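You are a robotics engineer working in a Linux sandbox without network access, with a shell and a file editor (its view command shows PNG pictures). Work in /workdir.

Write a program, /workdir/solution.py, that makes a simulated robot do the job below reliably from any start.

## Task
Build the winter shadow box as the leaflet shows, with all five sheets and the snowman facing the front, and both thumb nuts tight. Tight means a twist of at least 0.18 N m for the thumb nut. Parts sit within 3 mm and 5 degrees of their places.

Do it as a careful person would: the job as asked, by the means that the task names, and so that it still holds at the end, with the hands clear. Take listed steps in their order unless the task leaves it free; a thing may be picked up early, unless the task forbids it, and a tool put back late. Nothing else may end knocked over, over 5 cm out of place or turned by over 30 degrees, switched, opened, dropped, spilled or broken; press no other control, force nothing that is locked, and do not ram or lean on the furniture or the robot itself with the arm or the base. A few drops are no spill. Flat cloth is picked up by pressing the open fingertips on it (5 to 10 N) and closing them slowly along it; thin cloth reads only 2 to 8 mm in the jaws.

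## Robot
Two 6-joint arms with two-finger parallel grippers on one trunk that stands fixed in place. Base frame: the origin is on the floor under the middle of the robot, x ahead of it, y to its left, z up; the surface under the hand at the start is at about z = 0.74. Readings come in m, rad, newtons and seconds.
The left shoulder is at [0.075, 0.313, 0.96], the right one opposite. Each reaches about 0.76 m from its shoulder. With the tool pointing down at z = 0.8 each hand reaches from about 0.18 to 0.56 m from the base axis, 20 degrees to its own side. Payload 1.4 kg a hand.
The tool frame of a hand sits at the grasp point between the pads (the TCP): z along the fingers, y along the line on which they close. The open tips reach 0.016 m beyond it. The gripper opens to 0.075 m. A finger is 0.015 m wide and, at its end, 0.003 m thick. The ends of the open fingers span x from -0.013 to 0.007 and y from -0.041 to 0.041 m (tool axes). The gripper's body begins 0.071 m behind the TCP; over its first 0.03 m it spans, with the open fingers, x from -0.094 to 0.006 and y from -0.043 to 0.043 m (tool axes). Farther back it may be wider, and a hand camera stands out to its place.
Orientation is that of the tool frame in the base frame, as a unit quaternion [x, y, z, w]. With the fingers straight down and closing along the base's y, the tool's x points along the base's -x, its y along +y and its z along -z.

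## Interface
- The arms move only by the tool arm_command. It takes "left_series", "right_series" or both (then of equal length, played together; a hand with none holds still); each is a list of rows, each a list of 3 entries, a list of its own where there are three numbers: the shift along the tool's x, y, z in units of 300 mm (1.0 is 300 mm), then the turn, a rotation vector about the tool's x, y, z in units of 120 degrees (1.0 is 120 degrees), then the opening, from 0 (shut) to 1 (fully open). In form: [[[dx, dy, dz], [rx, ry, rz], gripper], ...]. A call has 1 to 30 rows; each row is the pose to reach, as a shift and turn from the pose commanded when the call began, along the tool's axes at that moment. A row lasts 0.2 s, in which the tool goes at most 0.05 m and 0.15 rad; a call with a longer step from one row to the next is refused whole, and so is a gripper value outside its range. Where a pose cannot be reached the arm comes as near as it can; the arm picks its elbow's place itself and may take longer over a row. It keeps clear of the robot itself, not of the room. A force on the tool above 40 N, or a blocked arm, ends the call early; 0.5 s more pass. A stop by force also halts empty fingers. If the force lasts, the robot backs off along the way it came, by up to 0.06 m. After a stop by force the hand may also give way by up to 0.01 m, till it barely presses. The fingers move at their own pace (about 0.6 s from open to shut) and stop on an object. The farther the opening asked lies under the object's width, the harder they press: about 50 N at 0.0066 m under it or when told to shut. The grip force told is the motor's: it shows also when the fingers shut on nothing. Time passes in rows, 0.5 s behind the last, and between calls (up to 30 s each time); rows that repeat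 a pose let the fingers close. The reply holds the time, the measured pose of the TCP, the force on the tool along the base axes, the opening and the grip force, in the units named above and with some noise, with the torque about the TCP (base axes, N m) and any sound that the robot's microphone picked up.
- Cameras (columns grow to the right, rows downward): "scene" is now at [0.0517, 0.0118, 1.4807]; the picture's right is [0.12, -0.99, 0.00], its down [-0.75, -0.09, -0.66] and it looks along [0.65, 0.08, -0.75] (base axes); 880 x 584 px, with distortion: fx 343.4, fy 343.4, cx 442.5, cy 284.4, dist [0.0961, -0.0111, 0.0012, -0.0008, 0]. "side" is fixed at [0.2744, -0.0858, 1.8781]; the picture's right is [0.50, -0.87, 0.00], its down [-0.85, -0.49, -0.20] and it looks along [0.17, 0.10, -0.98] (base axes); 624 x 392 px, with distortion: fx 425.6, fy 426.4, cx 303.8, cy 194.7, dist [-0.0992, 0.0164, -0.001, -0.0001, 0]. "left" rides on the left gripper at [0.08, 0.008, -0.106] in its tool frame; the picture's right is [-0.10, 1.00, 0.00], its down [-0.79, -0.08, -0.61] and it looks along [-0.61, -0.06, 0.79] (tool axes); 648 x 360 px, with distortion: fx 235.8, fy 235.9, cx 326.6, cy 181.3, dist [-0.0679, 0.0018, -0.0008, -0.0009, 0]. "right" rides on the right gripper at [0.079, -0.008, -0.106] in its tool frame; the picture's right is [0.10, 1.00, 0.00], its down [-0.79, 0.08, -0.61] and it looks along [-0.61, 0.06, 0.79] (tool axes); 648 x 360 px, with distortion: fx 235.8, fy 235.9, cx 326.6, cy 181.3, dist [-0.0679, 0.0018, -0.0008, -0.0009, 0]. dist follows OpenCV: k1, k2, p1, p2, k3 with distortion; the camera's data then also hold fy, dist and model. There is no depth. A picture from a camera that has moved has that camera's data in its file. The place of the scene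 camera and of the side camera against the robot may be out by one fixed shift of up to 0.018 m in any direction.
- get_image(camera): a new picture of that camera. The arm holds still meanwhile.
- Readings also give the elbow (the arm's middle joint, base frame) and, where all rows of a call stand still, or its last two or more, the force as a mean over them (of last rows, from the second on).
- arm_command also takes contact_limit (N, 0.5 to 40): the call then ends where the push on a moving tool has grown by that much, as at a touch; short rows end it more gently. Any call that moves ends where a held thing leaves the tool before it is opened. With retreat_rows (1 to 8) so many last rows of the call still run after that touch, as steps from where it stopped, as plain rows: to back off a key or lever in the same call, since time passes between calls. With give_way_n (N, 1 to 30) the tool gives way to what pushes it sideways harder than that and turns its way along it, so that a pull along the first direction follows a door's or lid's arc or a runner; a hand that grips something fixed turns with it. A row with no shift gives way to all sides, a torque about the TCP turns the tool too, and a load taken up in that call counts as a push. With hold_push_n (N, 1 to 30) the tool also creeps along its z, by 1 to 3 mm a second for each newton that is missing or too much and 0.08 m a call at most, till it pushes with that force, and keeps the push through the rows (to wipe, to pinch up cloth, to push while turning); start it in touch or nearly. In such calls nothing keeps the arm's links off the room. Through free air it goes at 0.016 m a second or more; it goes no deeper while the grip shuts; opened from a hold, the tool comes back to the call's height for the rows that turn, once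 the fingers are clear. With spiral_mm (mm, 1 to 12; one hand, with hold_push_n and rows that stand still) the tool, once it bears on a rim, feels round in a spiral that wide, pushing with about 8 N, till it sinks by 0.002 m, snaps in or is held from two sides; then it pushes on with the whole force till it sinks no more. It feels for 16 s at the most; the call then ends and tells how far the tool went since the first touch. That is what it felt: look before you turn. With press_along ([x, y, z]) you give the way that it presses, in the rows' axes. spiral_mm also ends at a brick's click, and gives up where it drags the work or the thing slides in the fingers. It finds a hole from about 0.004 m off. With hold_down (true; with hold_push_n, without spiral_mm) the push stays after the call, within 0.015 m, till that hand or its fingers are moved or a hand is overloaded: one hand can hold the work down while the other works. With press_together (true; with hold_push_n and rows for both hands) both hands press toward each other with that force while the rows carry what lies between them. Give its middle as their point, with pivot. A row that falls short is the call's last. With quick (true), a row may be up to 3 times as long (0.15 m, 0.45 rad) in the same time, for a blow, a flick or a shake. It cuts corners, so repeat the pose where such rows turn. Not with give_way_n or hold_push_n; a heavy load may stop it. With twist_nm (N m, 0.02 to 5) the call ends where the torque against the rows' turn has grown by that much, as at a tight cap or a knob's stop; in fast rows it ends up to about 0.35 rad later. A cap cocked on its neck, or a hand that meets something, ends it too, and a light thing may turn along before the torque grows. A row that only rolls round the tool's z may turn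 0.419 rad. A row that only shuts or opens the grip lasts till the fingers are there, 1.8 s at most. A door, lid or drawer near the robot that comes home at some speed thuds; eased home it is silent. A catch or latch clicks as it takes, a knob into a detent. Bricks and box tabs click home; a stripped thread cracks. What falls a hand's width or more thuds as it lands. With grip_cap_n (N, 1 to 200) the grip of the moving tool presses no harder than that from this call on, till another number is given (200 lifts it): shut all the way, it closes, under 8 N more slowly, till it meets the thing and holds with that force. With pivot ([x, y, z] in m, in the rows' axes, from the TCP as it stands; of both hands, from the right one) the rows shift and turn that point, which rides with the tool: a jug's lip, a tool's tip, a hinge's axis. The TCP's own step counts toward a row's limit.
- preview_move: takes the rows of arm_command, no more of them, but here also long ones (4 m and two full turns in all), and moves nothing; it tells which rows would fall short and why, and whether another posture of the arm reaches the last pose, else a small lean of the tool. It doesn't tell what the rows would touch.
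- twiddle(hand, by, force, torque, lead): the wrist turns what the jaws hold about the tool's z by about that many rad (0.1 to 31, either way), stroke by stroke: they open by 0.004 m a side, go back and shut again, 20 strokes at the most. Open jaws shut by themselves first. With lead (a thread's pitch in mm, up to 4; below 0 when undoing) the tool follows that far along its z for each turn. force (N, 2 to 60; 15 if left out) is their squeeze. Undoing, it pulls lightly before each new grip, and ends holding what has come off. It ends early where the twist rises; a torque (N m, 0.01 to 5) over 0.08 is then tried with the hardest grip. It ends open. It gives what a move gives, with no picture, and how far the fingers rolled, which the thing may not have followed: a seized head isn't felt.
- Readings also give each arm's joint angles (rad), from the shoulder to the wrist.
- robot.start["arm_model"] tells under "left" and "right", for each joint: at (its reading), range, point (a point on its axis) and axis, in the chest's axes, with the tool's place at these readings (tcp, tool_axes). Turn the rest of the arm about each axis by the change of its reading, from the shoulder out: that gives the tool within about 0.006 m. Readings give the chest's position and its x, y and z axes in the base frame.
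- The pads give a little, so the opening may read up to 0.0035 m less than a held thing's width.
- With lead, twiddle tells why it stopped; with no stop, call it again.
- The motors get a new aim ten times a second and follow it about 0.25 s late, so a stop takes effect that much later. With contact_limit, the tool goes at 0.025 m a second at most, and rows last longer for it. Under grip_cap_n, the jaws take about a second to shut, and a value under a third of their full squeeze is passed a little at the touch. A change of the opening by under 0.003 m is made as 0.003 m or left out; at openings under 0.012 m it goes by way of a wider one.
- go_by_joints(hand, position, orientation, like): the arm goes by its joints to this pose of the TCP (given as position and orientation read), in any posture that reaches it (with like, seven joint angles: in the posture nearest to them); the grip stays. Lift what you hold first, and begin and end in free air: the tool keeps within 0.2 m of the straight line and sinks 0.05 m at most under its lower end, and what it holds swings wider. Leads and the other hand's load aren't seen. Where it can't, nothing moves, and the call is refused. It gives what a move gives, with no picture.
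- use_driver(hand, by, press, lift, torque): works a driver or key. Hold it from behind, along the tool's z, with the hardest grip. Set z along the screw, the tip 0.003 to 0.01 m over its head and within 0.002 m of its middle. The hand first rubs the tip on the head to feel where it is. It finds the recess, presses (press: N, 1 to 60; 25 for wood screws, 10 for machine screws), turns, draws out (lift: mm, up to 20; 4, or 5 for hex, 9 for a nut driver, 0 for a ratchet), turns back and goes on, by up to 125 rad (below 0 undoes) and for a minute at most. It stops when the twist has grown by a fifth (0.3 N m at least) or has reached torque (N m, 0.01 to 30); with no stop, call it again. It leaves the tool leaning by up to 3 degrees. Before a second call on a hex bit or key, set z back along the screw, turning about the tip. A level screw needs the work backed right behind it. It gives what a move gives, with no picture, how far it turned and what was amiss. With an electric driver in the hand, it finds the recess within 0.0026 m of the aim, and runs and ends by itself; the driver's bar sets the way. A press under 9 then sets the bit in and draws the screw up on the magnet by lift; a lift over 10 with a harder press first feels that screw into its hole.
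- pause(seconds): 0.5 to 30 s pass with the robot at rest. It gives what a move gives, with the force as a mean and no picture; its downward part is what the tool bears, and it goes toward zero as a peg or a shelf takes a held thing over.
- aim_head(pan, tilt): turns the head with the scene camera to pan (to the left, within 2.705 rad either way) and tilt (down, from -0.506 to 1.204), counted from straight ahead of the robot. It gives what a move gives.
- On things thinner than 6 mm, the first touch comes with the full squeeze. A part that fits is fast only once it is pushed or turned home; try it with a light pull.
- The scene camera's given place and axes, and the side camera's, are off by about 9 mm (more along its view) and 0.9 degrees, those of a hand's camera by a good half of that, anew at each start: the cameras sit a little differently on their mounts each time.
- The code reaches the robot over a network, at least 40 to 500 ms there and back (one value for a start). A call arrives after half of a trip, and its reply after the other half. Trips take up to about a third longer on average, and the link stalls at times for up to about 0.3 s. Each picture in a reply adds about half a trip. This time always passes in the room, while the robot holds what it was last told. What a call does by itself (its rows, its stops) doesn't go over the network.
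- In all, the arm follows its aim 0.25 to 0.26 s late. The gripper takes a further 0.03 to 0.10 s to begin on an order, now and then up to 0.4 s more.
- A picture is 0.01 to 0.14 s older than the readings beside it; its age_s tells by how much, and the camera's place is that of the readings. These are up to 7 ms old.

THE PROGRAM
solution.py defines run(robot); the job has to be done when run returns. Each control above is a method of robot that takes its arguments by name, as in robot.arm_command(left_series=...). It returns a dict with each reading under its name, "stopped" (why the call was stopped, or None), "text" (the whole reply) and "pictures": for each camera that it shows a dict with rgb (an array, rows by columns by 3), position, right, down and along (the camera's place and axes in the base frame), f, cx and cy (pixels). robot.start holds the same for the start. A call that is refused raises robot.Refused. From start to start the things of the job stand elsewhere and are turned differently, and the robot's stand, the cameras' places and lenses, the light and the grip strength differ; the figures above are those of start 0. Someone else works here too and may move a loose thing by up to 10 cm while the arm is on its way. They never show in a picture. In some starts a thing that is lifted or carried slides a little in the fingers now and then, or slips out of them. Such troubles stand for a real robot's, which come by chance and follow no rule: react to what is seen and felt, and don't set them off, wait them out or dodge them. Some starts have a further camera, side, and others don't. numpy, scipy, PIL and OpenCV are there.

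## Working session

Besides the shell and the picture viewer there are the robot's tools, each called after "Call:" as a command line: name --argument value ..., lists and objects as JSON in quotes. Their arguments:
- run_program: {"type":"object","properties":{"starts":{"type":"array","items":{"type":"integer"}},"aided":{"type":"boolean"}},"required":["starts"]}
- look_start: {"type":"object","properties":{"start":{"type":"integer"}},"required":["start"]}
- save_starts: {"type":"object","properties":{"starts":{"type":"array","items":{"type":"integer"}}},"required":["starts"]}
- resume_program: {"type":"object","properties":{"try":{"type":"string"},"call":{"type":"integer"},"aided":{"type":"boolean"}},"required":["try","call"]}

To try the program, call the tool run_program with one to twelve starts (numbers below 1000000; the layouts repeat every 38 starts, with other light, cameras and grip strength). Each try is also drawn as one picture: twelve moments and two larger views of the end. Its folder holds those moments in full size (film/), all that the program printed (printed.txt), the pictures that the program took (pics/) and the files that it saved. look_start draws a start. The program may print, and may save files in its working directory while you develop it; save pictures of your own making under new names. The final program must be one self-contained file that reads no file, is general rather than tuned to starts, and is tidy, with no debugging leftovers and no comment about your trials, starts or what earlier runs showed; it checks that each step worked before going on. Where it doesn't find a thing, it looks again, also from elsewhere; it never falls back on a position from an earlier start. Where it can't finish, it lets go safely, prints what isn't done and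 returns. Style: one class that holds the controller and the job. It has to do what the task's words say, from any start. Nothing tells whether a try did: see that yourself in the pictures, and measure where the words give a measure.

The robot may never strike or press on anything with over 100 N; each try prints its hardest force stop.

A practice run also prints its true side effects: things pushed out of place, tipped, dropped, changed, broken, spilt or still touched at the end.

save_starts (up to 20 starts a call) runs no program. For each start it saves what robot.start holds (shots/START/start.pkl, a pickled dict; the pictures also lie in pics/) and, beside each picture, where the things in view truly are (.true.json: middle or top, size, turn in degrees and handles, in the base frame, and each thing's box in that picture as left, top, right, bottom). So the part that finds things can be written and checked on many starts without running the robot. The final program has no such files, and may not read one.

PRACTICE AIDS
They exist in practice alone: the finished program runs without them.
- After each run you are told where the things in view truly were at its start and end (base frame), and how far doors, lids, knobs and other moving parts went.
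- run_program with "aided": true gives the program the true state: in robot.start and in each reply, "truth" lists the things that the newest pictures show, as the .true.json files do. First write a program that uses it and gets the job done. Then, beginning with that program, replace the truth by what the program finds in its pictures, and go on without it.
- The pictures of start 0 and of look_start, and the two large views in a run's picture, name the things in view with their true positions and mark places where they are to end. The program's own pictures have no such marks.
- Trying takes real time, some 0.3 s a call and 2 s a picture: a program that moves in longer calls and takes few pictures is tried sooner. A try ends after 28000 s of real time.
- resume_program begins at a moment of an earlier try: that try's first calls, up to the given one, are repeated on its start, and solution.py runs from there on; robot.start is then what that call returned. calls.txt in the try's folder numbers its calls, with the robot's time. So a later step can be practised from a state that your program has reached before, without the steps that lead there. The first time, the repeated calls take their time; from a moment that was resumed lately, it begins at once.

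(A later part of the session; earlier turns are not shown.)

```bash
cd /workdir && ./lg 059_start226 | awk '/=== roof/,/=== first nut/' | grep -v "^\[.*sight\|stroke True" | cut -c1-170 | head -60; echo; ./lg 059_start231 | grep -B14 -A8 "stop stopped" | cut -c1-220
```

```text
=== roof call 309 clock 608.3 cpu 50
refit first nut 0.97 60 [0.5 0.4 1.4] TRUE [-1.5  1.5 -2. ] yaw 173 vs 8.6 tilt 0 vs 0
plan first nut 0.67 right 0.044 [ 20.   78.3 131. ] yaw -45 pitch 15 yaw 47 pitch 15
[314 p74] refit first nut 0.92 60 [-0.2 -0.8 -0.4] TRUE [-2.   2.4 -0.1] yaw 173 vs 8.6 tilt 0 vs 0
approach [1.9 1.9 2.4]
[316 p75] refit first nut 0.97 60 [-0.2 -0.9 -0.3] TRUE [-1.5  3.1 -0.2] yaw 173 vs 8.6 tilt 0 vs 0
approach [ 1.4 -0.3  0.1]
at grasp [ 1.2 -0.8 -0.2  2.4  5.   3.9]
gripped 0.0241 [ 1.2 -0.8 -0.2  2.1  5.   1.4]
[319 p76] held first nut resting 1.0 32 [ 1.1  0.4  0.   0.6 -4.   0.4] TRUE [-3.1  2.1  0.8] yaw 174 vs 8.7 tilt 0 vs 0
held first nut  1.0 32 [ 0.  -0.1  0.1  4.2 -0.3 -0.1] TRUE [ 0.1 -2.   0.6] yaw -94 vs 100.4 tilt 0 vs 0
hover [-0.3 -1.3  8.7 -3.1 -1.3 -2.7]
lowered [ 0.1 -1.2 -1.  -0.9 -1.2 -1.2]
held first nut resting 1.0 32 [ 0.2 -0.1 -0.   1.   5.4 -0. ] TRUE [ 0.9 -0.8 -0.4] yaw -95 vs 99.9 tilt 0 vs 0
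rested -0.008030724594050298 [ 0.4 -0.5  0.1]
held first nut  0.97 32 [ 0.1  0.1 -0.1  0.8 -5.2 -0.1] TRUE [ 0.5  0.3 -1.3] yaw -94 vs 100.0 tilt 0 vs 0
hover [-1.5  1.7 17.3  8.5  8.1 -2.1]
lowered [ 0.   1.1  5.7  4.5 -0.4  0.5]
held first nut  1.0 31 [ 0.1  0.2 -0.1 -2.3  2.9 -0.1] TRUE [ 0.5  0.1 -0.6] yaw -94 vs 100.0 tilt 0 vs 0
seen height [0.1 0.6 5.9] 0
on stud 0.82 66 [0.1 0.2 6. ] TRUE [-0.2  0.4 -0.5] yaw -94 vs -0.0 tilt 0 vs 1
strokes left -100 -156
Starting over: no hand can turn the first nut
on stud 0.86 66 [0.1 0.3 6. ] TRUE [-0.1  0.4 -0.5] yaw -94 vs -0.0 tilt 0 vs 1
strokes left -100 -156
Starting over: no hand can turn the first nut
on stud 0.83 66 [0.1 0.3 5.9] TRUE [-0.2  0.4 -0.4] yaw -94 vs -0.0 tilt 0 vs 1
strokes left 80 20
stop stopped in row 5 (left hand): the torque grew by the amount asked; the commanded pose is now the measured one []
stroke False [-0.23, -0.17, 0.05] [-0.9, 0.1, 0.9] 0.0238 [-0.2 -1.5  2.5]
torques [0.0, 0.23, 0.21, 0.26, 0.3, 0.4, 0.38, 0.46, 0.5]
refit roof 0.92 118 [-0.4  1.2  1. ] TRUE [ 0.4 -0.3 -2. ] yaw 180 vs -0.5 tilt 0 vs 0
sits roof [-0.5  0.6  0. ] TRUE [-0.6 -0.4 -1. ] yaw 180 vs -0.5 tilt 0 vs 0
on stud 0.84 67 [0.2 0.1 0.2] TRUE [-0.6 -0.1 -0.7] yaw -125 vs -0.0 tilt 0 vs 1

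=== first nut call 552 clock 1087.8 cpu 55

lowered [ 1.4  0.5  5.3 -0.1 -4.8 -2.1]
[377 p90] sight right 0.0 0.68 152 [ -2.6  -2.2   0.7 -22.1   7.5 -22. ]
held first nut  0.97 33 [ 0.  -0.   0.   1.5  2.4  0. ] TRUE [-0.1 -0.3  0.5] yaw 7 vs -0.0 tilt 0 vs 0
seen height [1.3 0.1 6.1] 1
[383 p91] sight right 0.0 0.8 173 [ 0.2 -1.2  0.6  2.7 -0.  10.2]
on stud 0.82 67 [ 0.3 -0.1  6.5] TRUE [ 0.6  0.7 -1. ] yaw 7 vs -0.0 tilt 0 vs 1
strokes right 164 88
[387 p92] sight right 0.0 0.68 421 [ 1.4  0.5  0.6 -2.8 -5.9  2.7]
stroke True [0.51, -0.26, 0.08] [-11.1, -12.5, -0.9] 0.0241 [-1.  -2.7  2.3]
stroke True [-0.15, 0.28, 0.06] [-3.5, -4.4, -0.6] 0.0241 [-1.4 -2.9  1.6]
stroke True [0.27, 0.01, 0.06] [-8.4, -8.5, -0.2] 0.0239 [-0.1 -3.4  2.3]
stroke True [-0.13, 0.11, 0.05] [-5.0, -5.3, 0.8] 0.0244 [-1.4 -3.   2.2]
stroke True [0.16, 0.05, 0.07] [-8.4, -7.2, -0.6] 0.0237 [-0.1 -3.2  3.7]
stroke True [-0.11, 0.33, 0.05] [-2.6, -1.5, 1.9] 0.0244 [-1.4 -3.1  1.7]
stop stopped in row 3 (right hand): the force on the tool passed its limit at 40 N (the readings are from after the stop); the commanded pose is now the measured one []
stroke True [-0.04, 0.2, 0.05] [-5.1, -5.8, -0.3] 0.0244 [ 1.2 -1.9  5.7]
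stroke True [-0.05, 0.26, 0.09] [-5.6, -6.5, 0.2] 0.0239 [-0.4 -1.1  1.3]
stroke True [-0.05, 0.28, 0.06] [-0.7, -2.1, 0.6] 0.0244 [-2.3 -1.9  0.5]
stroke True [-0.05, 0.13, 0.07] [-4.0, -4.8, -0.1] 0.0239 [-1.3 -1.6  1.2]
stroke True [-0.12, 0.2, 0.06] [-3.9, -5.0, 0.4] 0.0244 [-0.7 -1.1  1.8]
stroke True [0.04, -0.02, 0.08] [-4.7, -5.7, 0.9] 0.0239 [-1.3 -1.5  1.1]
stroke True [-0.1, 0.26, 0.06] [-1.8, -3.4, 0.1] 0.0244 [-1.9 -1.2  1.1]
stroke True [-0.14, 0.27, 0.08] [-3.4, -5.1, 0.9] 0.0239 [-0.3 -1.1  1.6]
--
stroke True [-0.1, 0.18, 0.07] [-5.1, -5.5, 0.0] 0.0237 [-0.8 -0.8  2. ]
stroke True [-0.11, 0.26, 0.07] [-0.9, -1.3, 1.5] 0.0244 [-0.9 -1.7  1.8]
stroke True [-0.18, 0.17, 0.08] [-4.2, -4.5, -0.6] 0.0237 [-1.2 -1.1  2.4]
stroke True [-0.07, 0.29, 0.09] [-4.5, -5.0, -0.9] 0.0244 [-0.3 -1.   1.5]
stroke True [-0.01, 0.06, 0.06] [-5.2, -5.3, -0.6] 0.0237 [-1.8 -1.   1.7]
stroke True [-0.06, 0.26, 0.08] [-3.4, -5.8, -0.7] 0.0244 [ 0.4 -0.9  1.2]
stroke True [0.13, -0.16, 0.03] [-4.5, -6.7, -0.5] 0.0237 [-0.9 -1.3  1.5]
stroke True [-0.15, 0.26, 0.07] [-3.8, -4.7, 0.0] 0.0244 [-0.  -0.9  1.4]
stroke True [0.09, -0.23, 0.05] [-5.5, -5.5, -0.1] 0.0237 [ 0.5 -1.   0.8]
stroke True [-0.05, 0.22, 0.05] [-4.2, -4.8, 0.3] 0.0244 [ 0.3 -0.7 -0.1]
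stroke True [-0.17, 0.33, 0.05] [-3.3, -4.4, 0.5] 0.0237 [ 0.4 -0.7  0.4]
stroke True [-0.11, 0.29, 0.07] [-3.6, -3.3, -0.2] 0.0244 [-1.5 -1.   0.5]
stroke True [-0.08, 0.23, 0.33] [-3.5, -5.1, 0.0] 0.0237 [-0.8 -0.9  2. ]
torques [0.0, 0.35, 0.25]
stop stopped in row 4 (right hand): the torque grew by the amount asked; the commanded pose is now the measured one []
stroke False [0.25, -0.12, 0.12] [-1.2, -2.1, 0.8] 0.0244 [-0.1  0.6  2.9]
torques [0.0, 0.28, 0.21, 0.08, 0.22, 0.34, 0.45, 0.46]
[559 p93] sight right 0.0 0.89 119 [ 2.4 -2.4 -0.5 -0.6 -2.8 -6.4]
refit roof 0.91 118 [-2.  -0.7  0.9] TRUE [ 0.6  0.5 -1.9] yaw -179 vs 0.5 tilt 0 vs 0
sits roof [ 0.2 -0.2  0. ] TRUE [-0.2  0.5 -1. ] yaw -179 vs 0.5 tilt 0 vs 0
[561 p94] sight right 0.0 0.89 177 [ 0.   0.2 -0.4  5.1  1.1  3.1]
on stud 0.86 66 [0.2 0.2 0.2] TRUE [-0.6 -0.2 -0.7] yaw -21 vs -0.0 tilt 0 vs 1

--
[594 p103] sight right 0.0 0.79 307 [-0.4 -1.3  0.1 -2.5 -0.6 -8.1]
on stud 0.88 65 [ 0.3 -0.2  6.1] TRUE [ 0.1 -0.1 -0.6] yaw 69 vs -0.0 tilt 0 vs 1
strokes right 132 -80
[597 p104] sight right 0.0 0.76 205 [ 0.7 -0.5 -0.4 -2.6 -1.4 -0.9]
stroke True [-0.04, -0.09, 0.08] [3.9, 1.5, 1.3] 0.0241 [-1.   0.5  0.5]
stroke True [-0.03, -0.2, 0.09] [1.7, 2.5, 1.8] 0.0241 [-3.1  1.   1. ]
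stroke True [-0.01, -0.04, 0.07] [2.9, 2.0, 0.6] 0.0237 [-3.1  0.6  0.5]
stroke True [0.0, -0.19, 0.09] [2.6, 1.3, 1.8] 0.0235 [-3.3  0.8  0.2]
stroke True [-0.08, -0.08, 0.08] [3.0, 0.5, 1.6] 0.0235 [-4.4  1.   1.1]
stroke True [-0.1, -0.13, 0.06] [3.5, 0.9, 1.4] 0.0235 [-3.3  0.8 -1. ]
stroke True [-0.13, -0.12, 0.03] [3.5, 1.4, 1.7] 0.0235 [-3.6  0.6  0.8]
stroke True [-0.02, -0.22, 0.06] [2.9, 1.7, 0.8] 0.0235 [-4.6  1.2  1.1]
stroke True [-0.06, -0.11, 0.04] [2.3, 0.7, 1.2] 0.0235 [-4.   0.8  0.7]
stroke True [-0.01, -0.19, 0.06] [2.7, 1.1, 1.1] 0.0235 [-4.   1.   1.3]
stop stopped in row 12 (right hand): the torque grew by the amount asked; the commanded pose is now the measured one []
stroke False [-0.1, -0.04, -0.01] [0.0, -0.3, 0.5] 0.0235 [-1.7  3.5 -0. ]
torques [0.0, 0.36, 0.42, 0.49]
[676 p105] sight right 0.0 0.89 106 [ 1.3 -1.7 -1.2 -0.4  3.7  1.4]
refit roof 0.94 104 [-1.3 -0.1  1.9] TRUE [ 1.1  0.3 -2.9] yaw -180 vs 0.4 tilt 0 vs 0
sits roof [ 0.9 -0.3  0. ] TRUE [-0.8  0.3 -1. ] yaw -180 vs 0.4 tilt 0 vs 0
[678 p106] sight right 0.0 0.75 312 [ 0.2 -1.5 -0.1 -4.4 -3.   0.6]
on stud 0.79 66 [ 0.3 -0.4  0.3] TRUE [-0.4  0.7 -0.8] yaw 38 vs -0.0 tilt 0 vs 1
```

```bash
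cd /workdir && cat lib.py | head -40; for r in runs/059_start*; do echo -n "$r "; grep -a "DBG strokes" $r/log.txt | sed 's/.*strokes//' | tr '\n' ';'; grep -a "DBG torques" $r/log.txt | sed 's/.*torques//' | awk '{printf " %d:%s", NF, $NF}'; echo; done; ls runs/059_start226/state_* runs/059_start231/state_* | tr '\n' ' '
```

```text
import glob
for _f in sorted(glob.glob('/workdir/src/[a-d]_*.py')): exec(compile(open(_f).read(),_f,'exec'))
import pickle,time
from common import grid,save,start,truth
np.set_printoptions(precision=2,suppress=True,linewidth=200)
def tcp_of(rd,h): return pose(rd[h+'_position'],Rotation.from_quat(rd[h+'_orientation']).as_matrix())
def draw(v,pts,s=3,col=(255,0,0),im=None):
    if im is None: im=cv2.resize(v.rgb,None,fx=s,fy=s,interpolation=cv2.INTER_CUBIC)
    for u in project(v,pts): cv2.circle(im,tuple(((u+.5)*s-.5).round().astype(int).tolist()),1,col,-1)
    return im
def load_class(extra=''):
    src=''.join(open(f).read() for f in sorted(glob.glob('/workdir/src/[e-x]_*.py')))+extra
    open('/tmp/cls.py','w').write(src); exec(compile(src,'/tmp/cls.py','exec'),globals()); return ShadowBoxBuilder
def replay(run,fy,extra='',verbose=False):
    st,rec,log=pickle.load(open(f'runs/{run}/rec.pkl','rb')); cur=[None]
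    b=load_class(extra)(SimpleNamespace(start=st,get_image=lambda camera:cur[0])); b.state[48:50]=.513,fy
    return b,cur,rec
def from_state(run,call):
    cls=load_class(open('/workdir/dev.py').read().split('def run(')[0]); b=Dev.__new__(Dev); np.set_printoptions(precision=3)
    vars(b).update(pickle.load(open(f'runs/{run}/state_{call}.pkl','rb'))); b.robot=SimpleNamespace(truth=[],n=0); return b
def from_pic(run,k,_c={}):
    if run not in _c: _c[run]=pickle.load(open(f'runs/{run}/rec.pkl','rb'))[0]
    cam,png,d,tr,st=_c[run][k]
    cls=load_class(open('/workdir/dev.py').read().split('def run(')[0]); b=Dev.__new__(Dev); vars(b).update(pickle.loads(st)); b.robot=SimpleNamespace(truth=tr,n=0)
    v=SimpleNamespace(**d); v.rgb=cv2.imdecode(png,1); v.soft=cv2.GaussianBlur(np.sqrt(v.rgb.astype(np.float32)+12),(0,0),.6); v.covered=np.zeros(v.rgb.shape[:2],np.uint8); b.mark_robot(v)
    return b,v
runs/059_start224  left 70 -142; right 134 -78; 5:0.51] 11:0.46]
runs/059_start225  left 72 -140; right 136 -76; 4:0.44] 5:0.48]
runs/059_start226  left -100 -156; left -100 -156; left 80 20; right 130 -82; 9:0.5] 3:0.42]
runs/059_start227  left 72 -140; right 138 -74; 8:0.5] 13:0.57]
runs/059_start228  left 76 -136; right 144 -68; 6:0.47] 9:0.11] 5:0.4]
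runs/059_start229  left 78 -134; right 142 -70; 5:0.46] 5:0.47]
runs/059_start230  left 70 -142; right 138 -74; 9:0.46] 4:0.45]
runs/059_start231  right 164 88; right 132 -80; 3:0.25] 8:0.46] 4:0.49]
runs/059_start232  left 76 -136; right 144 -68; 4:0.49] 16:0.09] 16:0.15] 16:0.16] 16:0.18] 9:0.5]
runs/059_start233  left 72 -140; right 136 -76; 5:0.46] 16:0.27] 8:0.53]
runs/059_start234  left 72 -140; right 132 -80; 4:0.5] 16:0.21] 9:0.46]
runs/059_start235  left 94 -118; left 72 -140; 5:0.53] 5:0.08] 6:0.45]
runs/059_start226/state_108.pkl runs/059_start226/state_137.pkl runs/059_start226/state_164.pkl runs/059_start226/state_187.pkl runs/059_start226/state_212.pkl runs/059_start226/state_240.pkl runs/059_start226/state_262.pkl runs/059_start226/state_285.pkl runs/059_start226/state_309.pkl runs/059_start226/state_38.pkl runs/059_start226/state_552.pkl runs/059_start226/state_59.pkl runs/059_start226/state_684.pkl runs/059_start226/state_731.pkl runs/059_start231/state_120.pkl runs/059_start231/state_157.pkl runs/059_start231/state_183.pkl runs/059_start231/state_212.pkl runs/059_start231/state_239.pkl runs/059_start231/state_268.pkl runs/059_start231/state_294.pkl runs/059_start231/state_316.pkl runs/059_start231/state_342.pkl runs/059_start231/state_36.pkl runs/059_start231/state_561.pkl runs/059_start231/state_678.pkl runs/059_start231/state_718.pkl runs/059_start231/state_79.pkl 
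```

```bash
cd /workdir && for r in 232 233 234; do grep -a "DBG torques\|DBG stroke " runs/059_start$r/log.txt | sed 's/.*DBG //' | cut -c1-130 | tail -$([ $r = 232 ] && echo 22 || echo 9); echo; done
cat > t90.py <<'EOF'
from lib import *
for run,call in (('059_start226',309),('059_start231',342)):
    b=from_state(run,call)
    for y in (-0.062,0.088,0.078,0.038):
      for x in (0.382,0.399):
        b.state[48:50]=x,y
        name=min(NUTS,key=lambda n:abs((b.box@SEATS[n][0])[1,3]))
        out=[]
        for pitch in (0,5,10,15):
            best=[]
            for hand in SIDE:
                ok=[min(b.reserve(hand,pose(apply(b.box@SEATS[name][0],(0,0,h+.0105)),aim(yaw,pitch*DEG))@pose(-PINCH)) for h in (0,.008))>0.05 for yaw in STROKE_YAWS]
                runs=[[yy for yy,_ in g] for good,g in itertools.groupby(zip(STROKE_YAWS,ok),lambda p:p[1]) if good]
                r=max(runs,key=len,default=[0]); best.append(f'{hand[0]}{r[-1]/DEG:.0f}..{r[0]/DEG:.0f}')
            out.append(f'p{pitch}: '+' '.join(best))
        print(run[-3:],x,y,' | '.join(out))
EOF
python3 t90.py
```

```text
stroke True [-0.2, -0.15, 0.08] [2.8, -2.2, 2.3] 0.024 [-2.7 -0.3  2.1]
stroke True [-0.28, -0.14, 0.1] [2.8, -2.0, 1.2] 0.024 [-1.8 -0.7  2.4]
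stroke True [-0.25, -0.25, 0.06] [2.3, -0.5, 1.0] 0.0237 [-2.1 -0.3  2.9]
stroke False [-0.05, -0.01, -0.04] [-0.8, 0.6, 0.5] 0.0237 [-0.9  1.9  1.8]
torques [0.0, 0.39, 0.43, 0.49]
stroke True [-0.04, -0.17, 0.06] [2.8, 2.7, 3.2] 0.024 [-0.7  1.7  0.6]
stroke True [0.15, -0.28, 0.06] [2.4, 2.7, 1.3] 0.024 [-3.2  1.9  6.9]
stroke True [0.22, -0.27, 0.09] [1.9, 1.7, 1.7] 0.0237 [-5.1  2.   6.2]
stroke True [0.29, -0.3, 0.06] [2.7, 0.9, 1.2] 0.0237 [-5.2  1.8  6. ]
stroke True [0.04, -0.06, 0.06] [4.4, 2.4, 1.8] 0.0237 [-5.4  1.9  5.9]
stroke False [0.09, -0.2, -0.05] [-0.5, -0.3, -0.4] 0.024 [-3.7  1.8  6. ]
torques [0.0, 0.11, 0.06, 0.07, 0.1, 0.1, 0.05, 0.05, 0.08, 0.06, 0.08, 0.05, 0.04, 0.07, 0.09, 0.09]
stroke True [-0.06, -0.24, 0.04] [3.9, 2.0, 2.7] 0.0243 [-5.4  1.   5.9]
stroke True [-0.02, -0.23, 0.1] [3.1, 1.4, 1.5] 0.024 [-6.9  1.3  5.4]
stroke False [-0.13, 0.14, 0.1] [2.2, 1.0, 1.6] 0.024 [-7.   4.7  4.6]
torques [0.0, 0.12, 0.12, 0.14, 0.07, 0.05, 0.14, 0.14, 0.12, 0.12, 0.15, 0.14, 0.14, 0.13, 0.15, 0.15]
stroke False [-0.21, -0.01, -0.03] [-0.8, 0.8, 1.0] 0.0243 [-4.   3.6  4. ]
torques [0.0, 0.16, 0.22, 0.25, 0.18, 0.19, 0.22, 0.13, 0.18, 0.17, 0.17, 0.15, 0.18, 0.23, 0.16, 0.16]
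stroke False [-0.23, 0.07, 0.04] [0.3, 0.2, 0.5] 0.0237 [-4.   3.   3.5]
torques [0.0, 0.19, 0.14, 0.15, 0.14, 0.11, 0.14, 0.11, 0.09, 0.14, 0.11, 0.13, 0.18, 0.12, 0.2, 0.18]
stroke False [-0.05, 0.06, 0.01] [0.7, 0.9, 0.2] 0.0243 [-3.   2.6  3.2]
torques [0.0, 0.38, 0.44, 0.33, 0.23, 0.2, 0.32, 0.46, 0.5]

stroke True [-0.07, -0.05, 0.06] [3.5, 3.0, 1.7] 0.0238 [-2.2  1.   3.1]
stroke True [-0.11, 0.06, 0.04] [2.9, 2.0, 0.4] 0.0238 [-1.7  0.8  3.1]
stroke True [0.14, -0.29, 0.08] [2.7, 0.8, 0.4] 0.0238 [-2.1  0.8  2.4]
stroke True [0.04, -0.25, 0.09] [2.6, 1.7, 0.7] 0.0238 [-2.6  0.7  2.6]
stroke True [0.02, -0.21, 0.07] [2.8, 1.3, 0.3] 0.0238 [-2.6  0.7  2.9]
stroke False [0.22, -0.34, 0.04] [-1.6, -0.5, 0.7] 0.0238 [-4.2  1.6  2.4]
torques [0.0, 0.1, 0.15, 0.16, 0.16, 0.13, 0.14, 0.16, 0.18, 0.18, 0.18, 0.23, 0.25, 0.28, 0.35, 0.27]
stroke False [-0.03, -0.06, 0.17] [-1.6, -1.1, 1.0] 0.0243 [-2.8  0.5  0. ]
torques [0.0, 0.33, 0.39, 0.29, 0.34, 0.37, 0.42, 0.53]

stroke True [0.14, -0.09, 0.05] [3.9, 1.1, 2.4] 0.0244 [-2.4  0.8  5.3]
stroke True [0.03, -0.02, 0.04] [4.2, 1.4, 2.2] 0.0244 [-2.4  0.1  5.5]
stroke False [-0.15, -0.01, 0.04] [0.1, 0.2, 0.8] 0.0244 [-3.3  1.5  4.8]
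torques [0.0, 0.1, 0.11, 0.12, 0.12, 0.07, 0.17, 0.11, 0.1, 0.09, 0.1, 0.08, 0.07, 0.15, 0.11, 0.21]
stroke True [0.18, -0.15, 0.07] [3.2, -0.4, 2.1] 0.0244 [-3.2  0.8  2.3]
stroke True [0.16, -0.25, 0.06] [3.2, 0.1, 0.8] 0.0244 [-3.6  0.3  3. ]
stroke True [0.04, 0.08, 0.07] [4.9, 0.8, 1.8] 0.0244 [-3.3  0.7  3. ]
stroke False [-0.06, 0.0, -0.03] [0.1, -0.1, -0.4] 0.0244 [-1.9  4.2  2.4]
torques [0.0, 0.35, 0.38, 0.26, 0.2, 0.17, 0.25, 0.41, 0.46]
Traceback (most recent call last):
  File "/workdir/t90.py", line 12, in <module>
    ok=[min(b.reserve(hand,pose(apply(b.box@SEATS[name][0],(0,0,h+.0105)),aim(yaw,pitch*DEG))@pose(-PINCH)) for h in (0,.008))>0.05 for yaw in STROKE_YAWS]
                                                                                                                                               ^^^^^^^^^^^
NameError: name 'STROKE_YAWS' is not defined
```

```bash
cd /workdir && sed -i '1a STROKE_YAWS=np.arange(-180,181,4)*DEG; PINCH=np.array([-1,0,9])*MM' t90.py && python3 t90.py
```

```text
226 0.382 -0.062 p0: l-100..-156 r-28..-76 | p5: l76..-156 r156..-72 | p10: l72..-152 r156..-68 | p15: l64..-140 r140..-56
226 0.399 -0.062 p0: l-116..-156 r-48..-76 | p5: l76..-152 r-32..-72 | p10: l64..-136 r132..-52 | p15: l56..-132 r128..-48
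226 0.382 0.088 p0: l-104..-156 r-20..-76 | p5: l76..-156 r156..-72 | p10: l72..-152 r156..-72 | p15: l60..-140 r144..-60
226 0.399 0.088 p0: l-124..-156 r-40..-76 | p5: l-68..-152 r-4..-76 | p10: l56..-136 r140..-60 | p15: l52..-128 r132..-52
226 0.382 0.078 p0: l76..32 r-8..-76 | p5: l72..-156 r156..-72 | p10: l64..-148 r152..-72 | p15: l56..-136 r148..-64
226 0.399 0.078 p0: l-132..-156 r-32..-76 | p5: l-132..-156 r152..-76 | p10: l48..-124 r152..-72 | p15: l48..-124 r136..-56
226 0.382 0.038 p0: l-156..-160 r152..-80 | p5: l0..0 r152..-76 | p10: l12..-100 r148..-76 | p15: l32..-120 r148..-72
226 0.399 0.038 p0: l0..0 r16..-80 | p5: l0..0 r152..-80 | p10: l0..0 r148..-76 | p15: l16..-100 r144..-76
231 0.382 -0.062 p0: l80..24 r-4..-72 | p5: l80..-152 r160..-68 | p10: l76..-148 r156..-68 | p15: l64..-140 r156..-64
231 0.399 -0.062 p0: l-116..-152 r160..112 | p5: l80..-4 r160..80 | p10: l64..-136 r156..-68 | p15: l56..-128 r152..-68
231 0.382 0.088 p0: l80..28 r8..-72 | p5: l80..-152 r160..-68 | p10: l76..-148 r156..-68 | p15: l60..-140 r156..-64
231 0.399 0.088 p0: l-120..-152 r160..100 | p5: l80..12 r156..-72 | p10: l60..-132 r156..-68 | p15: l52..-128 r152..-68
231 0.382 0.078 p0: l80..36 r160..-72 | p5: l76..-152 r160..-72 | p10: l68..-148 r156..-68 | p15: l56..-136 r152..-68
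231 0.399 0.078 p0: l80..56 r160..88 | p5: l80..60 r156..-72 | p10: l48..-124 r156..-72 | p15: l48..-124 r152..-68
231 0.382 0.038 p0: l76..68 r156..-76 | p5: l0..0 r156..-76 | p10: l0..0 r152..-72 | p15: l32..-116 r148..-72
231 0.399 0.038 p0: l0..0 r156..-80 | p5: l0..0 r152..-76 | p10: l0..0 r152..-76 | p15: l0..-84 r148..-72
```

```bash
cd /workdir && cat > /tmp/p2.py <<'EOF'
import re
s=open('src/j_job.py').read()
a=s.index('    def over_stud('); b=s.index('    def insist(')
new='''    def over_stud(self, stroke, height, yaw):
        """The tool pose that grips a nut which is at some height on its stud."""
        pinch = apply(self.box @ SEATS[stroke.name][0], (0, 0, height + 0.0105 + 0.007 * stroke.pitch))
        return pose(pinch, aim(yaw, stroke.pitch)) @ pose(-PINCH)

    def plan_stroke(self, name, hand, pitch):
        """The yaws from which and to which a hand, its fingers leaning by pitch, turns a nut clockwise in one go."""
        stroke = SimpleNamespace(name=name, hand=hand, pitch=pitch)
        reached = [min(self.reserve(hand, self.over_stud(stroke, height, yaw)) for height in (0, 0.008)) > 0.05
                   for yaw in STROKE_YAWS]
        groups = itertools.groupby(zip(STROKE_YAWS, reached), lambda pair: pair[1])
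        run = max(([yaw for yaw, _ in group] for good, group in groups if good), key=len, default=[0.0])
        spare = max(0.0, run[-1] - run[0] - 3.7) / 2
        stroke.start, stroke.end = run[-1] - spare, run[0] + spare
        stroke.merit = stroke.start - stroke.end - 5 * pitch + SIDE[hand] * (self.box @ SEATS[name][0])[1, 3]
        return stroke

    def roll(self, stroke, height, start, end, push=0.0, **options):
        """Turns a hand about a stud. Tells whether it came to the end."""
        yaws = np.linspace(start, end, 1 + math.ceil(abs(end - start) / 0.135))
        path = [self.solve(stroke.hand, self.over_stud(stroke, height, yaw)) for yaw in (*yaws[1:], end)]
        return self.drive({stroke.hand: path}, {stroke.hand: [np.array([0, 0, -push])] * len(path)}, **options)

    def yaw(self, stroke):
        """Where in its stroke the hand is now."""
        middle = (stroke.start + stroke.end) / 2
        return middle + wrap(heading(self.tool(stroke.hand), 1) - math.pi / 2 - middle)

    def screw_down(self, name):
        """Turns a nut down its thread, stroke by stroke, and tightens it."""
        stroke = max((self.plan_stroke(name, hand, pitch * DEG) for hand in SIDE for pitch in (0, 5, 10, 15)),
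                     key=lambda stroke: stroke.merit)
        hand, start, end, height = stroke.hand, stroke.start, stroke.end, PERCH
        print("DBG strokes", hand, round(start/DEG), round(end/DEG), round(stroke.pitch/DEG))
        if start - end < 0.6:
            raise Trouble(f"no hand can turn the {name}")
        self.park(OTHER[hand])
        self.grip(hand, 0.044)
        self.travel(hand, self.within_reach(hand, self.over_stud(stroke, height + 0.025, start)))
        self.sight_box(self.snap(hand))
        self.straight(hand, self.over_stud(stroke, height, start), 0.006)
        tight = False
        for _ in range(math.ceil(60 / (start - end))):
            if not 0.02 < self.grip(hand, 0.0) < 0.028:
                break
            free = self.roll(stroke, height, start, end, 1.5, twist_nm=0.25)
            print("DBG stroke", free, self.reading[hand + "_ft_torque"], self.reading[hand + "_ft_force"], round(self.opening(hand),4), untwist(inv(self.over_stud(stroke, height, end)) @ self.tool(hand))[:3]*1000)
            if not free or self.reading[hand + "_ft_torque"][2] > 0.2:
                tight = self.tighten(stroke, height)
            yaw = self.yaw(stroke)
            height = max(0.0, height - THREAD_PITCH * (start - yaw) / (2 * math.pi))
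            self.straight(hand, self.tool(hand))
            self.grip(hand, 0.04)
            if tight:
                break
            self.roll(stroke, height, yaw, start)
        self.grip(hand, 0.044)
        self.put(name, self.box @ shifted(SEATS[name][0], dz=0.0 if tight else PERCH))
        self.straight(hand, self.within_reach(hand, shifted(self.tool(hand), dz=0.03)), 0.006)
        if not tight:
            raise Trouble(f"the {name} does not come tight")

    def tighten(self, stroke, height):
        """Turns a gripped nut on in small steps, as far as the stroke's end. Tells whether it is tight.

        The torque that is read includes the wrist's friction; the pads slip at about 0.55 N m.
        """
        yaw, torques = self.yaw(stroke), [0.0]
        while len(torques) < 16 and yaw > stroke.end - 0.03 and min(torques[-2:]) < 0.4:
            yaw -= 3 * DEG
            self.roll(stroke, height, yaw + 3 * DEG, yaw, 1.5)
            torques.append(self.reading[stroke.hand + "_ft_torque"][2])
        print("DBG torques", torques)
        return sorted(torques + [0.0])[-2] > (0.33 if len(torques) == 16 else 0.399)

'''
open('src/j_job.py','w').write(s[:a]+new+s[b:])
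EOF
python3 /tmp/p2.py && cat b3.py && python3 mk.py b3.py 059_start226 309
```

```text
def body(b):
    for name in [n for n in SEATS if n not in b.done][:2]:
        b.complete(name); b.mark(name)
```

Call:
resume_program --try "059_start226" --call 309 --aided true

```text
start 226: the program ran to its end; ended at 1242 s after 266 calls; force stops 0; side effects: none; picture: runs/060_start226/film.png
truly, at the start (base frame, m): night sky sheet middle [0.532, 0.173, 0.799], turned -90.0 degrees; village sheet middle [0.667, 0.173, 0.799], turned -90.0 degrees; fir wood sheet middle [0.487, 0.173, 0.799], turned -90.0 degrees; snowdrift sheet middle [0.622, 0.173, 0.799], turned -90.0 degrees; front arch sheet middle [0.577, 0.173, 0.799], turned -90.0 degrees; shadow box roof middle [0.635, -0.29, 0.764], turned -90.0 degrees; wooden snowman figure middle [0.469, -0.215, 0.778], turned -103.0 degrees; wooden fir figure middle [0.569, -0.42, 0.779], turned -35.0 degrees; thumb nut middle [0.522, -0.202, 0.755], turned 90.0 degrees; thumb nut middle [0.481, -0.31, 0.755], turned -97.0 degrees
truly, at the end (base frame, m): night sky sheet middle [0.439, -0.065, 0.811], turned -91.0 degrees; village sheet middle [0.419, -0.065, 0.811], turned -91.0 degrees; fir wood sheet middle [0.399, -0.065, 0.811], turned -91.0 degrees; snowdrift sheet middle [0.379, -0.064, 0.811], turned -91.0 degrees; front arch sheet middle [0.359, -0.064, 0.811], turned -91.0 degrees; shadow box roof middle [0.399, -0.065, 0.877], turned -91.0 degrees; wooden snowman figure middle [0.326, -0.023, 0.79], turned -90.0 degrees; wooden fir figure middle [0.325, -0.109, 0.791], turned 48.0 degrees; thumb nut middle [0.398, -0.143, 0.877], turned 159.0 degrees; thumb nut middle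 [0.4, 0.014, 0.877], turned -31.0 degrees; shadow box frame middle [0.379, -0.064, 0.815], turned -91.0 degrees; shadow box board middle [0.393, -0.064, 0.751], turned -90.0 degrees
DBG stop stopped in row 13 (right hand): the held thing left the tool; the commanded pose is now the measured 
Starting over: the second nut has slipped out of the fingers
=== end call 575 clock 1241.7 cpu 17
```

```bash
cd /workdir && ./lg 060_start226 | grep "stroke\|torques\|on stud\|===" | cut -c1-150 | head -34
```

```text
on stud 0.88 66 [0.  0.2 5.8] TRUE [ 0.9  0.4 -0.3] yaw -94 vs -0.0 tilt 0 vs 1
strokes left 66 -146 5
stroke True [-0.28, -0.19, 0.08] [3.9, -1.7, 1.7] 0.0241 [ 2.5 -0.3  1.4]
stroke True [-0.13, -0.02, 0.07] [4.3, -3.9, 1.7] 0.0238 [ 2.5 -1.1  3.8]
stroke True [-0.32, -0.23, 0.05] [3.4, -4.0, 0.5] 0.0238 [ 2.6 -1.1  3.5]
stroke True [-0.25, -0.33, 0.05] [3.1, -2.5, 0.4] 0.0238 [ 3.3 -1.6  2.8]
stroke True [-0.24, -0.29, 0.03] [3.2, -3.2, 1.4] 0.0238 [ 3.  -1.5  3.2]
stroke True [-0.37, -0.34, 0.08] [3.9, -2.0, 1.0] 0.0238 [ 2.6 -1.2  2.6]
stroke True [-0.27, -0.3, 0.05] [4.1, -1.4, 0.8] 0.0241 [ 3.5 -1.4  3.9]
stroke True [-0.23, -0.35, 0.05] [3.7, -1.8, 0.7] 0.0241 [ 3.7 -1.7  2.8]
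stroke True [-0.33, -0.32, 0.04] [2.9, -1.7, 0.1] 0.0241 [ 3.  -1.5  2.7]
stroke True [-0.27, -0.34, 0.04] [2.8, -0.8, 0.1] 0.0241 [ 2.9 -1.2  3. ]
stroke False [0.0, 0.0, 0.02] [-0.5, 1.4, 0.8] 0.0241 [-3.4 -2.4  1.3]
torques [0.0, 0.36, 0.4, 0.42]
on stud 0.88 67 [0.2 0.1 0.3] TRUE [ 0.7 -0.5 -0.8] yaw -121 vs -0.0 tilt 0 vs 1
=== first nut call 436 clock 913.2 cpu 6
on stud 0.88 66 [ 0.3 -0.2  6.3] TRUE [-0.4 -0.5 -0.8] yaw 99 vs -0.0 tilt 0 vs 1
strokes right 130 -82 0
stroke True [-0.02, -0.26, 0.03] [2.1, 0.2, 1.2] 0.0244 [-1.   0.6  1. ]
stroke True [-0.07, -0.08, 0.05] [2.9, 0.8, 2.5] 0.0244 [-2.6  0.2  1.8]
stroke True [-0.09, -0.04, 0.09] [2.8, 1.2, 1.1] 0.0244 [-2.4 -0.   1.9]
stroke True [-0.03, -0.23, 0.05] [2.7, 2.0, 1.3] 0.0241 [-2.1  0.1  1.8]
stroke True [-0.06, -0.08, 0.08] [3.7, 0.2, 1.0] 0.0241 [-2.7 -0.3  2.5]
stroke True [-0.06, -0.18, 0.07] [2.9, 0.9, 2.9] 0.0238 [-3.1 -0.4  1.8]
stroke True [-0.04, -0.01, 0.12] [3.6, 0.8, 1.4] 0.0238 [-3.4 -0.1  1.7]
stroke True [0.01, -0.34, 0.07] [2.4, 0.4, 1.0] 0.0238 [-3.5  0.2  2.4]
stroke True [-0.01, -0.15, 0.04] [3.2, 0.8, 1.4] 0.0238 [-3.4 -0.1  1.6]
stroke True [0.09, -0.3, 0.07] [2.5, -0.1, 0.6] 0.0238 [-3.   0.4  2.6]
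stroke False [0.03, 0.03, -0.04] [0.2, -0.1, -0.5] 0.0235 [-1.6  2.7  0.8]
torques [0.0, 0.39, 0.45, 0.49]
on stud 0.9 61 [ 0.3 -0.3 -0.2] TRUE [ 0.  -0.1 -0.3] yaw 70 vs -0.0 tilt 0 vs 1
=== second nut call 575 clock 1241.7 cpu 17
=== end call 575 clock 1241.7 cpu 17
```

```bash
cd /workdir && for r in runs/04[036]_start* runs/052_start* runs/059_start*; do [ -f $r/log.txt ] || continue; n=$(awk '/=== pulled/,0' $r/log.txt | grep -a -c "DBG find\|Starting over"); [ $n -gt 0 ] && { echo -n "$r: "; awk '/=== pulled/,0' $r/log.txt | grep -a -o "DBG find [a-z ]* \|Starting over.*" | sed 's/DBG //; s/Starting over: /!/' | uniq -c | awk '{$1=$1; printf "%s; ", $0}' | cut -c1-260; echo; }; done
```

```text
runs/040_start75: 1 !the first nut has slipped out of the fingers; 2 find first nut scene; 

runs/040_start92: 3 find snowman scene; 1 !the snowman does not go into its place; 

runs/040_start95: 2 find second nut scene; 3 find second nut right; 2 find second nut left; 1 !the second nut is nowhere to be seen; 2 find second nut scene; 3 find second nut right; 2 find second nut left; 1 !the second nut is nowhere to be seen; 2 find second nut scene; 3 fin

runs/043_start100: 1 !the first nut has slipped out of the fingers; 1 find first nut scene; 

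runs/043_start104: 1 !the first nut has slipped out of the fingers; 2 find first nut scene; 

runs/043_start105: 6 !the snowman cannot be made out; 

runs/046_start200: 5 !no hand can carry the snowman from where it is; 

runs/046_start203: 1 !the fir wood sheet sticks in its slot; 3 !the fir wood does not go into its place; 1 !the fir wood sheet sticks in its slot; 1 !the fir wood sheet stands neither in the rails nor in its slot; 

runs/046_start204: 5 !no hand can carry the fir from where it is; 

runs/046_start208: 2 find first nut scene; 3 find first nut right; 2 find first nut left; 1 !the first nut is nowhere to be seen; 8 find first nut scene; 1 !the first nut cannot be made out; 2 find first nut scene; 3 find first nut right; 2 find first nut left; 1 !the first nut 

runs/052_start219: 1 !the snowman has slipped out of the fingers; 1 find snowman scene; 1 !the front arch has slipped out of the fingers; 

runs/052_start220: 4 find first nut scene; 

runs/052_start223: 1 !the front arch has slipped out of the fingers; 4 !the front arch sheet stands neither in the rails nor in its slot; 2 find roof scene; 3 find roof right; 2 find roof left; 1 !the roof is nowhere to be seen; 2 find roof scene; 3 find roof right; 2 find roof 

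runs/059_start226: 2 !no hand can turn the first nut; 1 !the second nut has slipped out of the fingers; 1 find second nut scene; 
```

```bash
cd /workdir && cat > t91.py <<'EOF'
import pickle,glob,sys,numpy as np
for d in sorted(sum((glob.glob(f'runs/{p}_start*') for p in sys.argv[1:]),[])):
    views=pickle.load(open(d+'/rec.pkl','rb'))[0]
    first={}; out=[]; flagged=set()
    for k,(cam,png,_,tr,st) in enumerate(views):
        s=pickle.loads(st); held=[n for n,t in s['things'].items() if t.hand]
        tried={n for n,_ in s['tried']}
        dx=s['state'][48]-s['home_of_box'][0,3] if s['home_of_box'] is not None else 0
        if s['home_of_box'] is not None and abs(dx)>0.01: 
            if not first.get('pulled'): first={'pulled':True}
        for t in tr:
            n=t['name']
            if 'nut' in n: continue
            key=[x for x in s['things'] if (x+' sheet'==n or (x=='snowman' and 'snowman' in n) or (x=='fir' and 'fir figure' in n) or (x=='roof' and 'roof' in n))]
            if not key or key[0] in tried: continue
            c=np.array(t['centre'])
            if n in first and np.linalg.norm(c-first[n])>0.008 and n not in flagged: out.append(f"p{k} {n} {((c-first[n])*1000).round()}"); flagged.add(n)
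            first.setdefault(n,c)
    print(d[5:],out)
EOF
python3 t91.py 052 059 2>&1 | cut -c1-250
```

```text
052_start212 []
052_start213 []
052_start214 []
052_start215 []
052_start216 []
052_start217 []
052_start218 []
052_start219 []
052_start220 []
052_start221 []
052_start222 []
052_start223 []
059_start224 []
059_start225 []
059_start226 []
059_start227 []
059_start228 []
059_start229 []
059_start230 []
059_start231 []
059_start232 []
059_start233 []
059_start234 []
059_start235 []
```

```bash
cd /workdir && python3 mk.py b1.py
```

```text
(no output)
```

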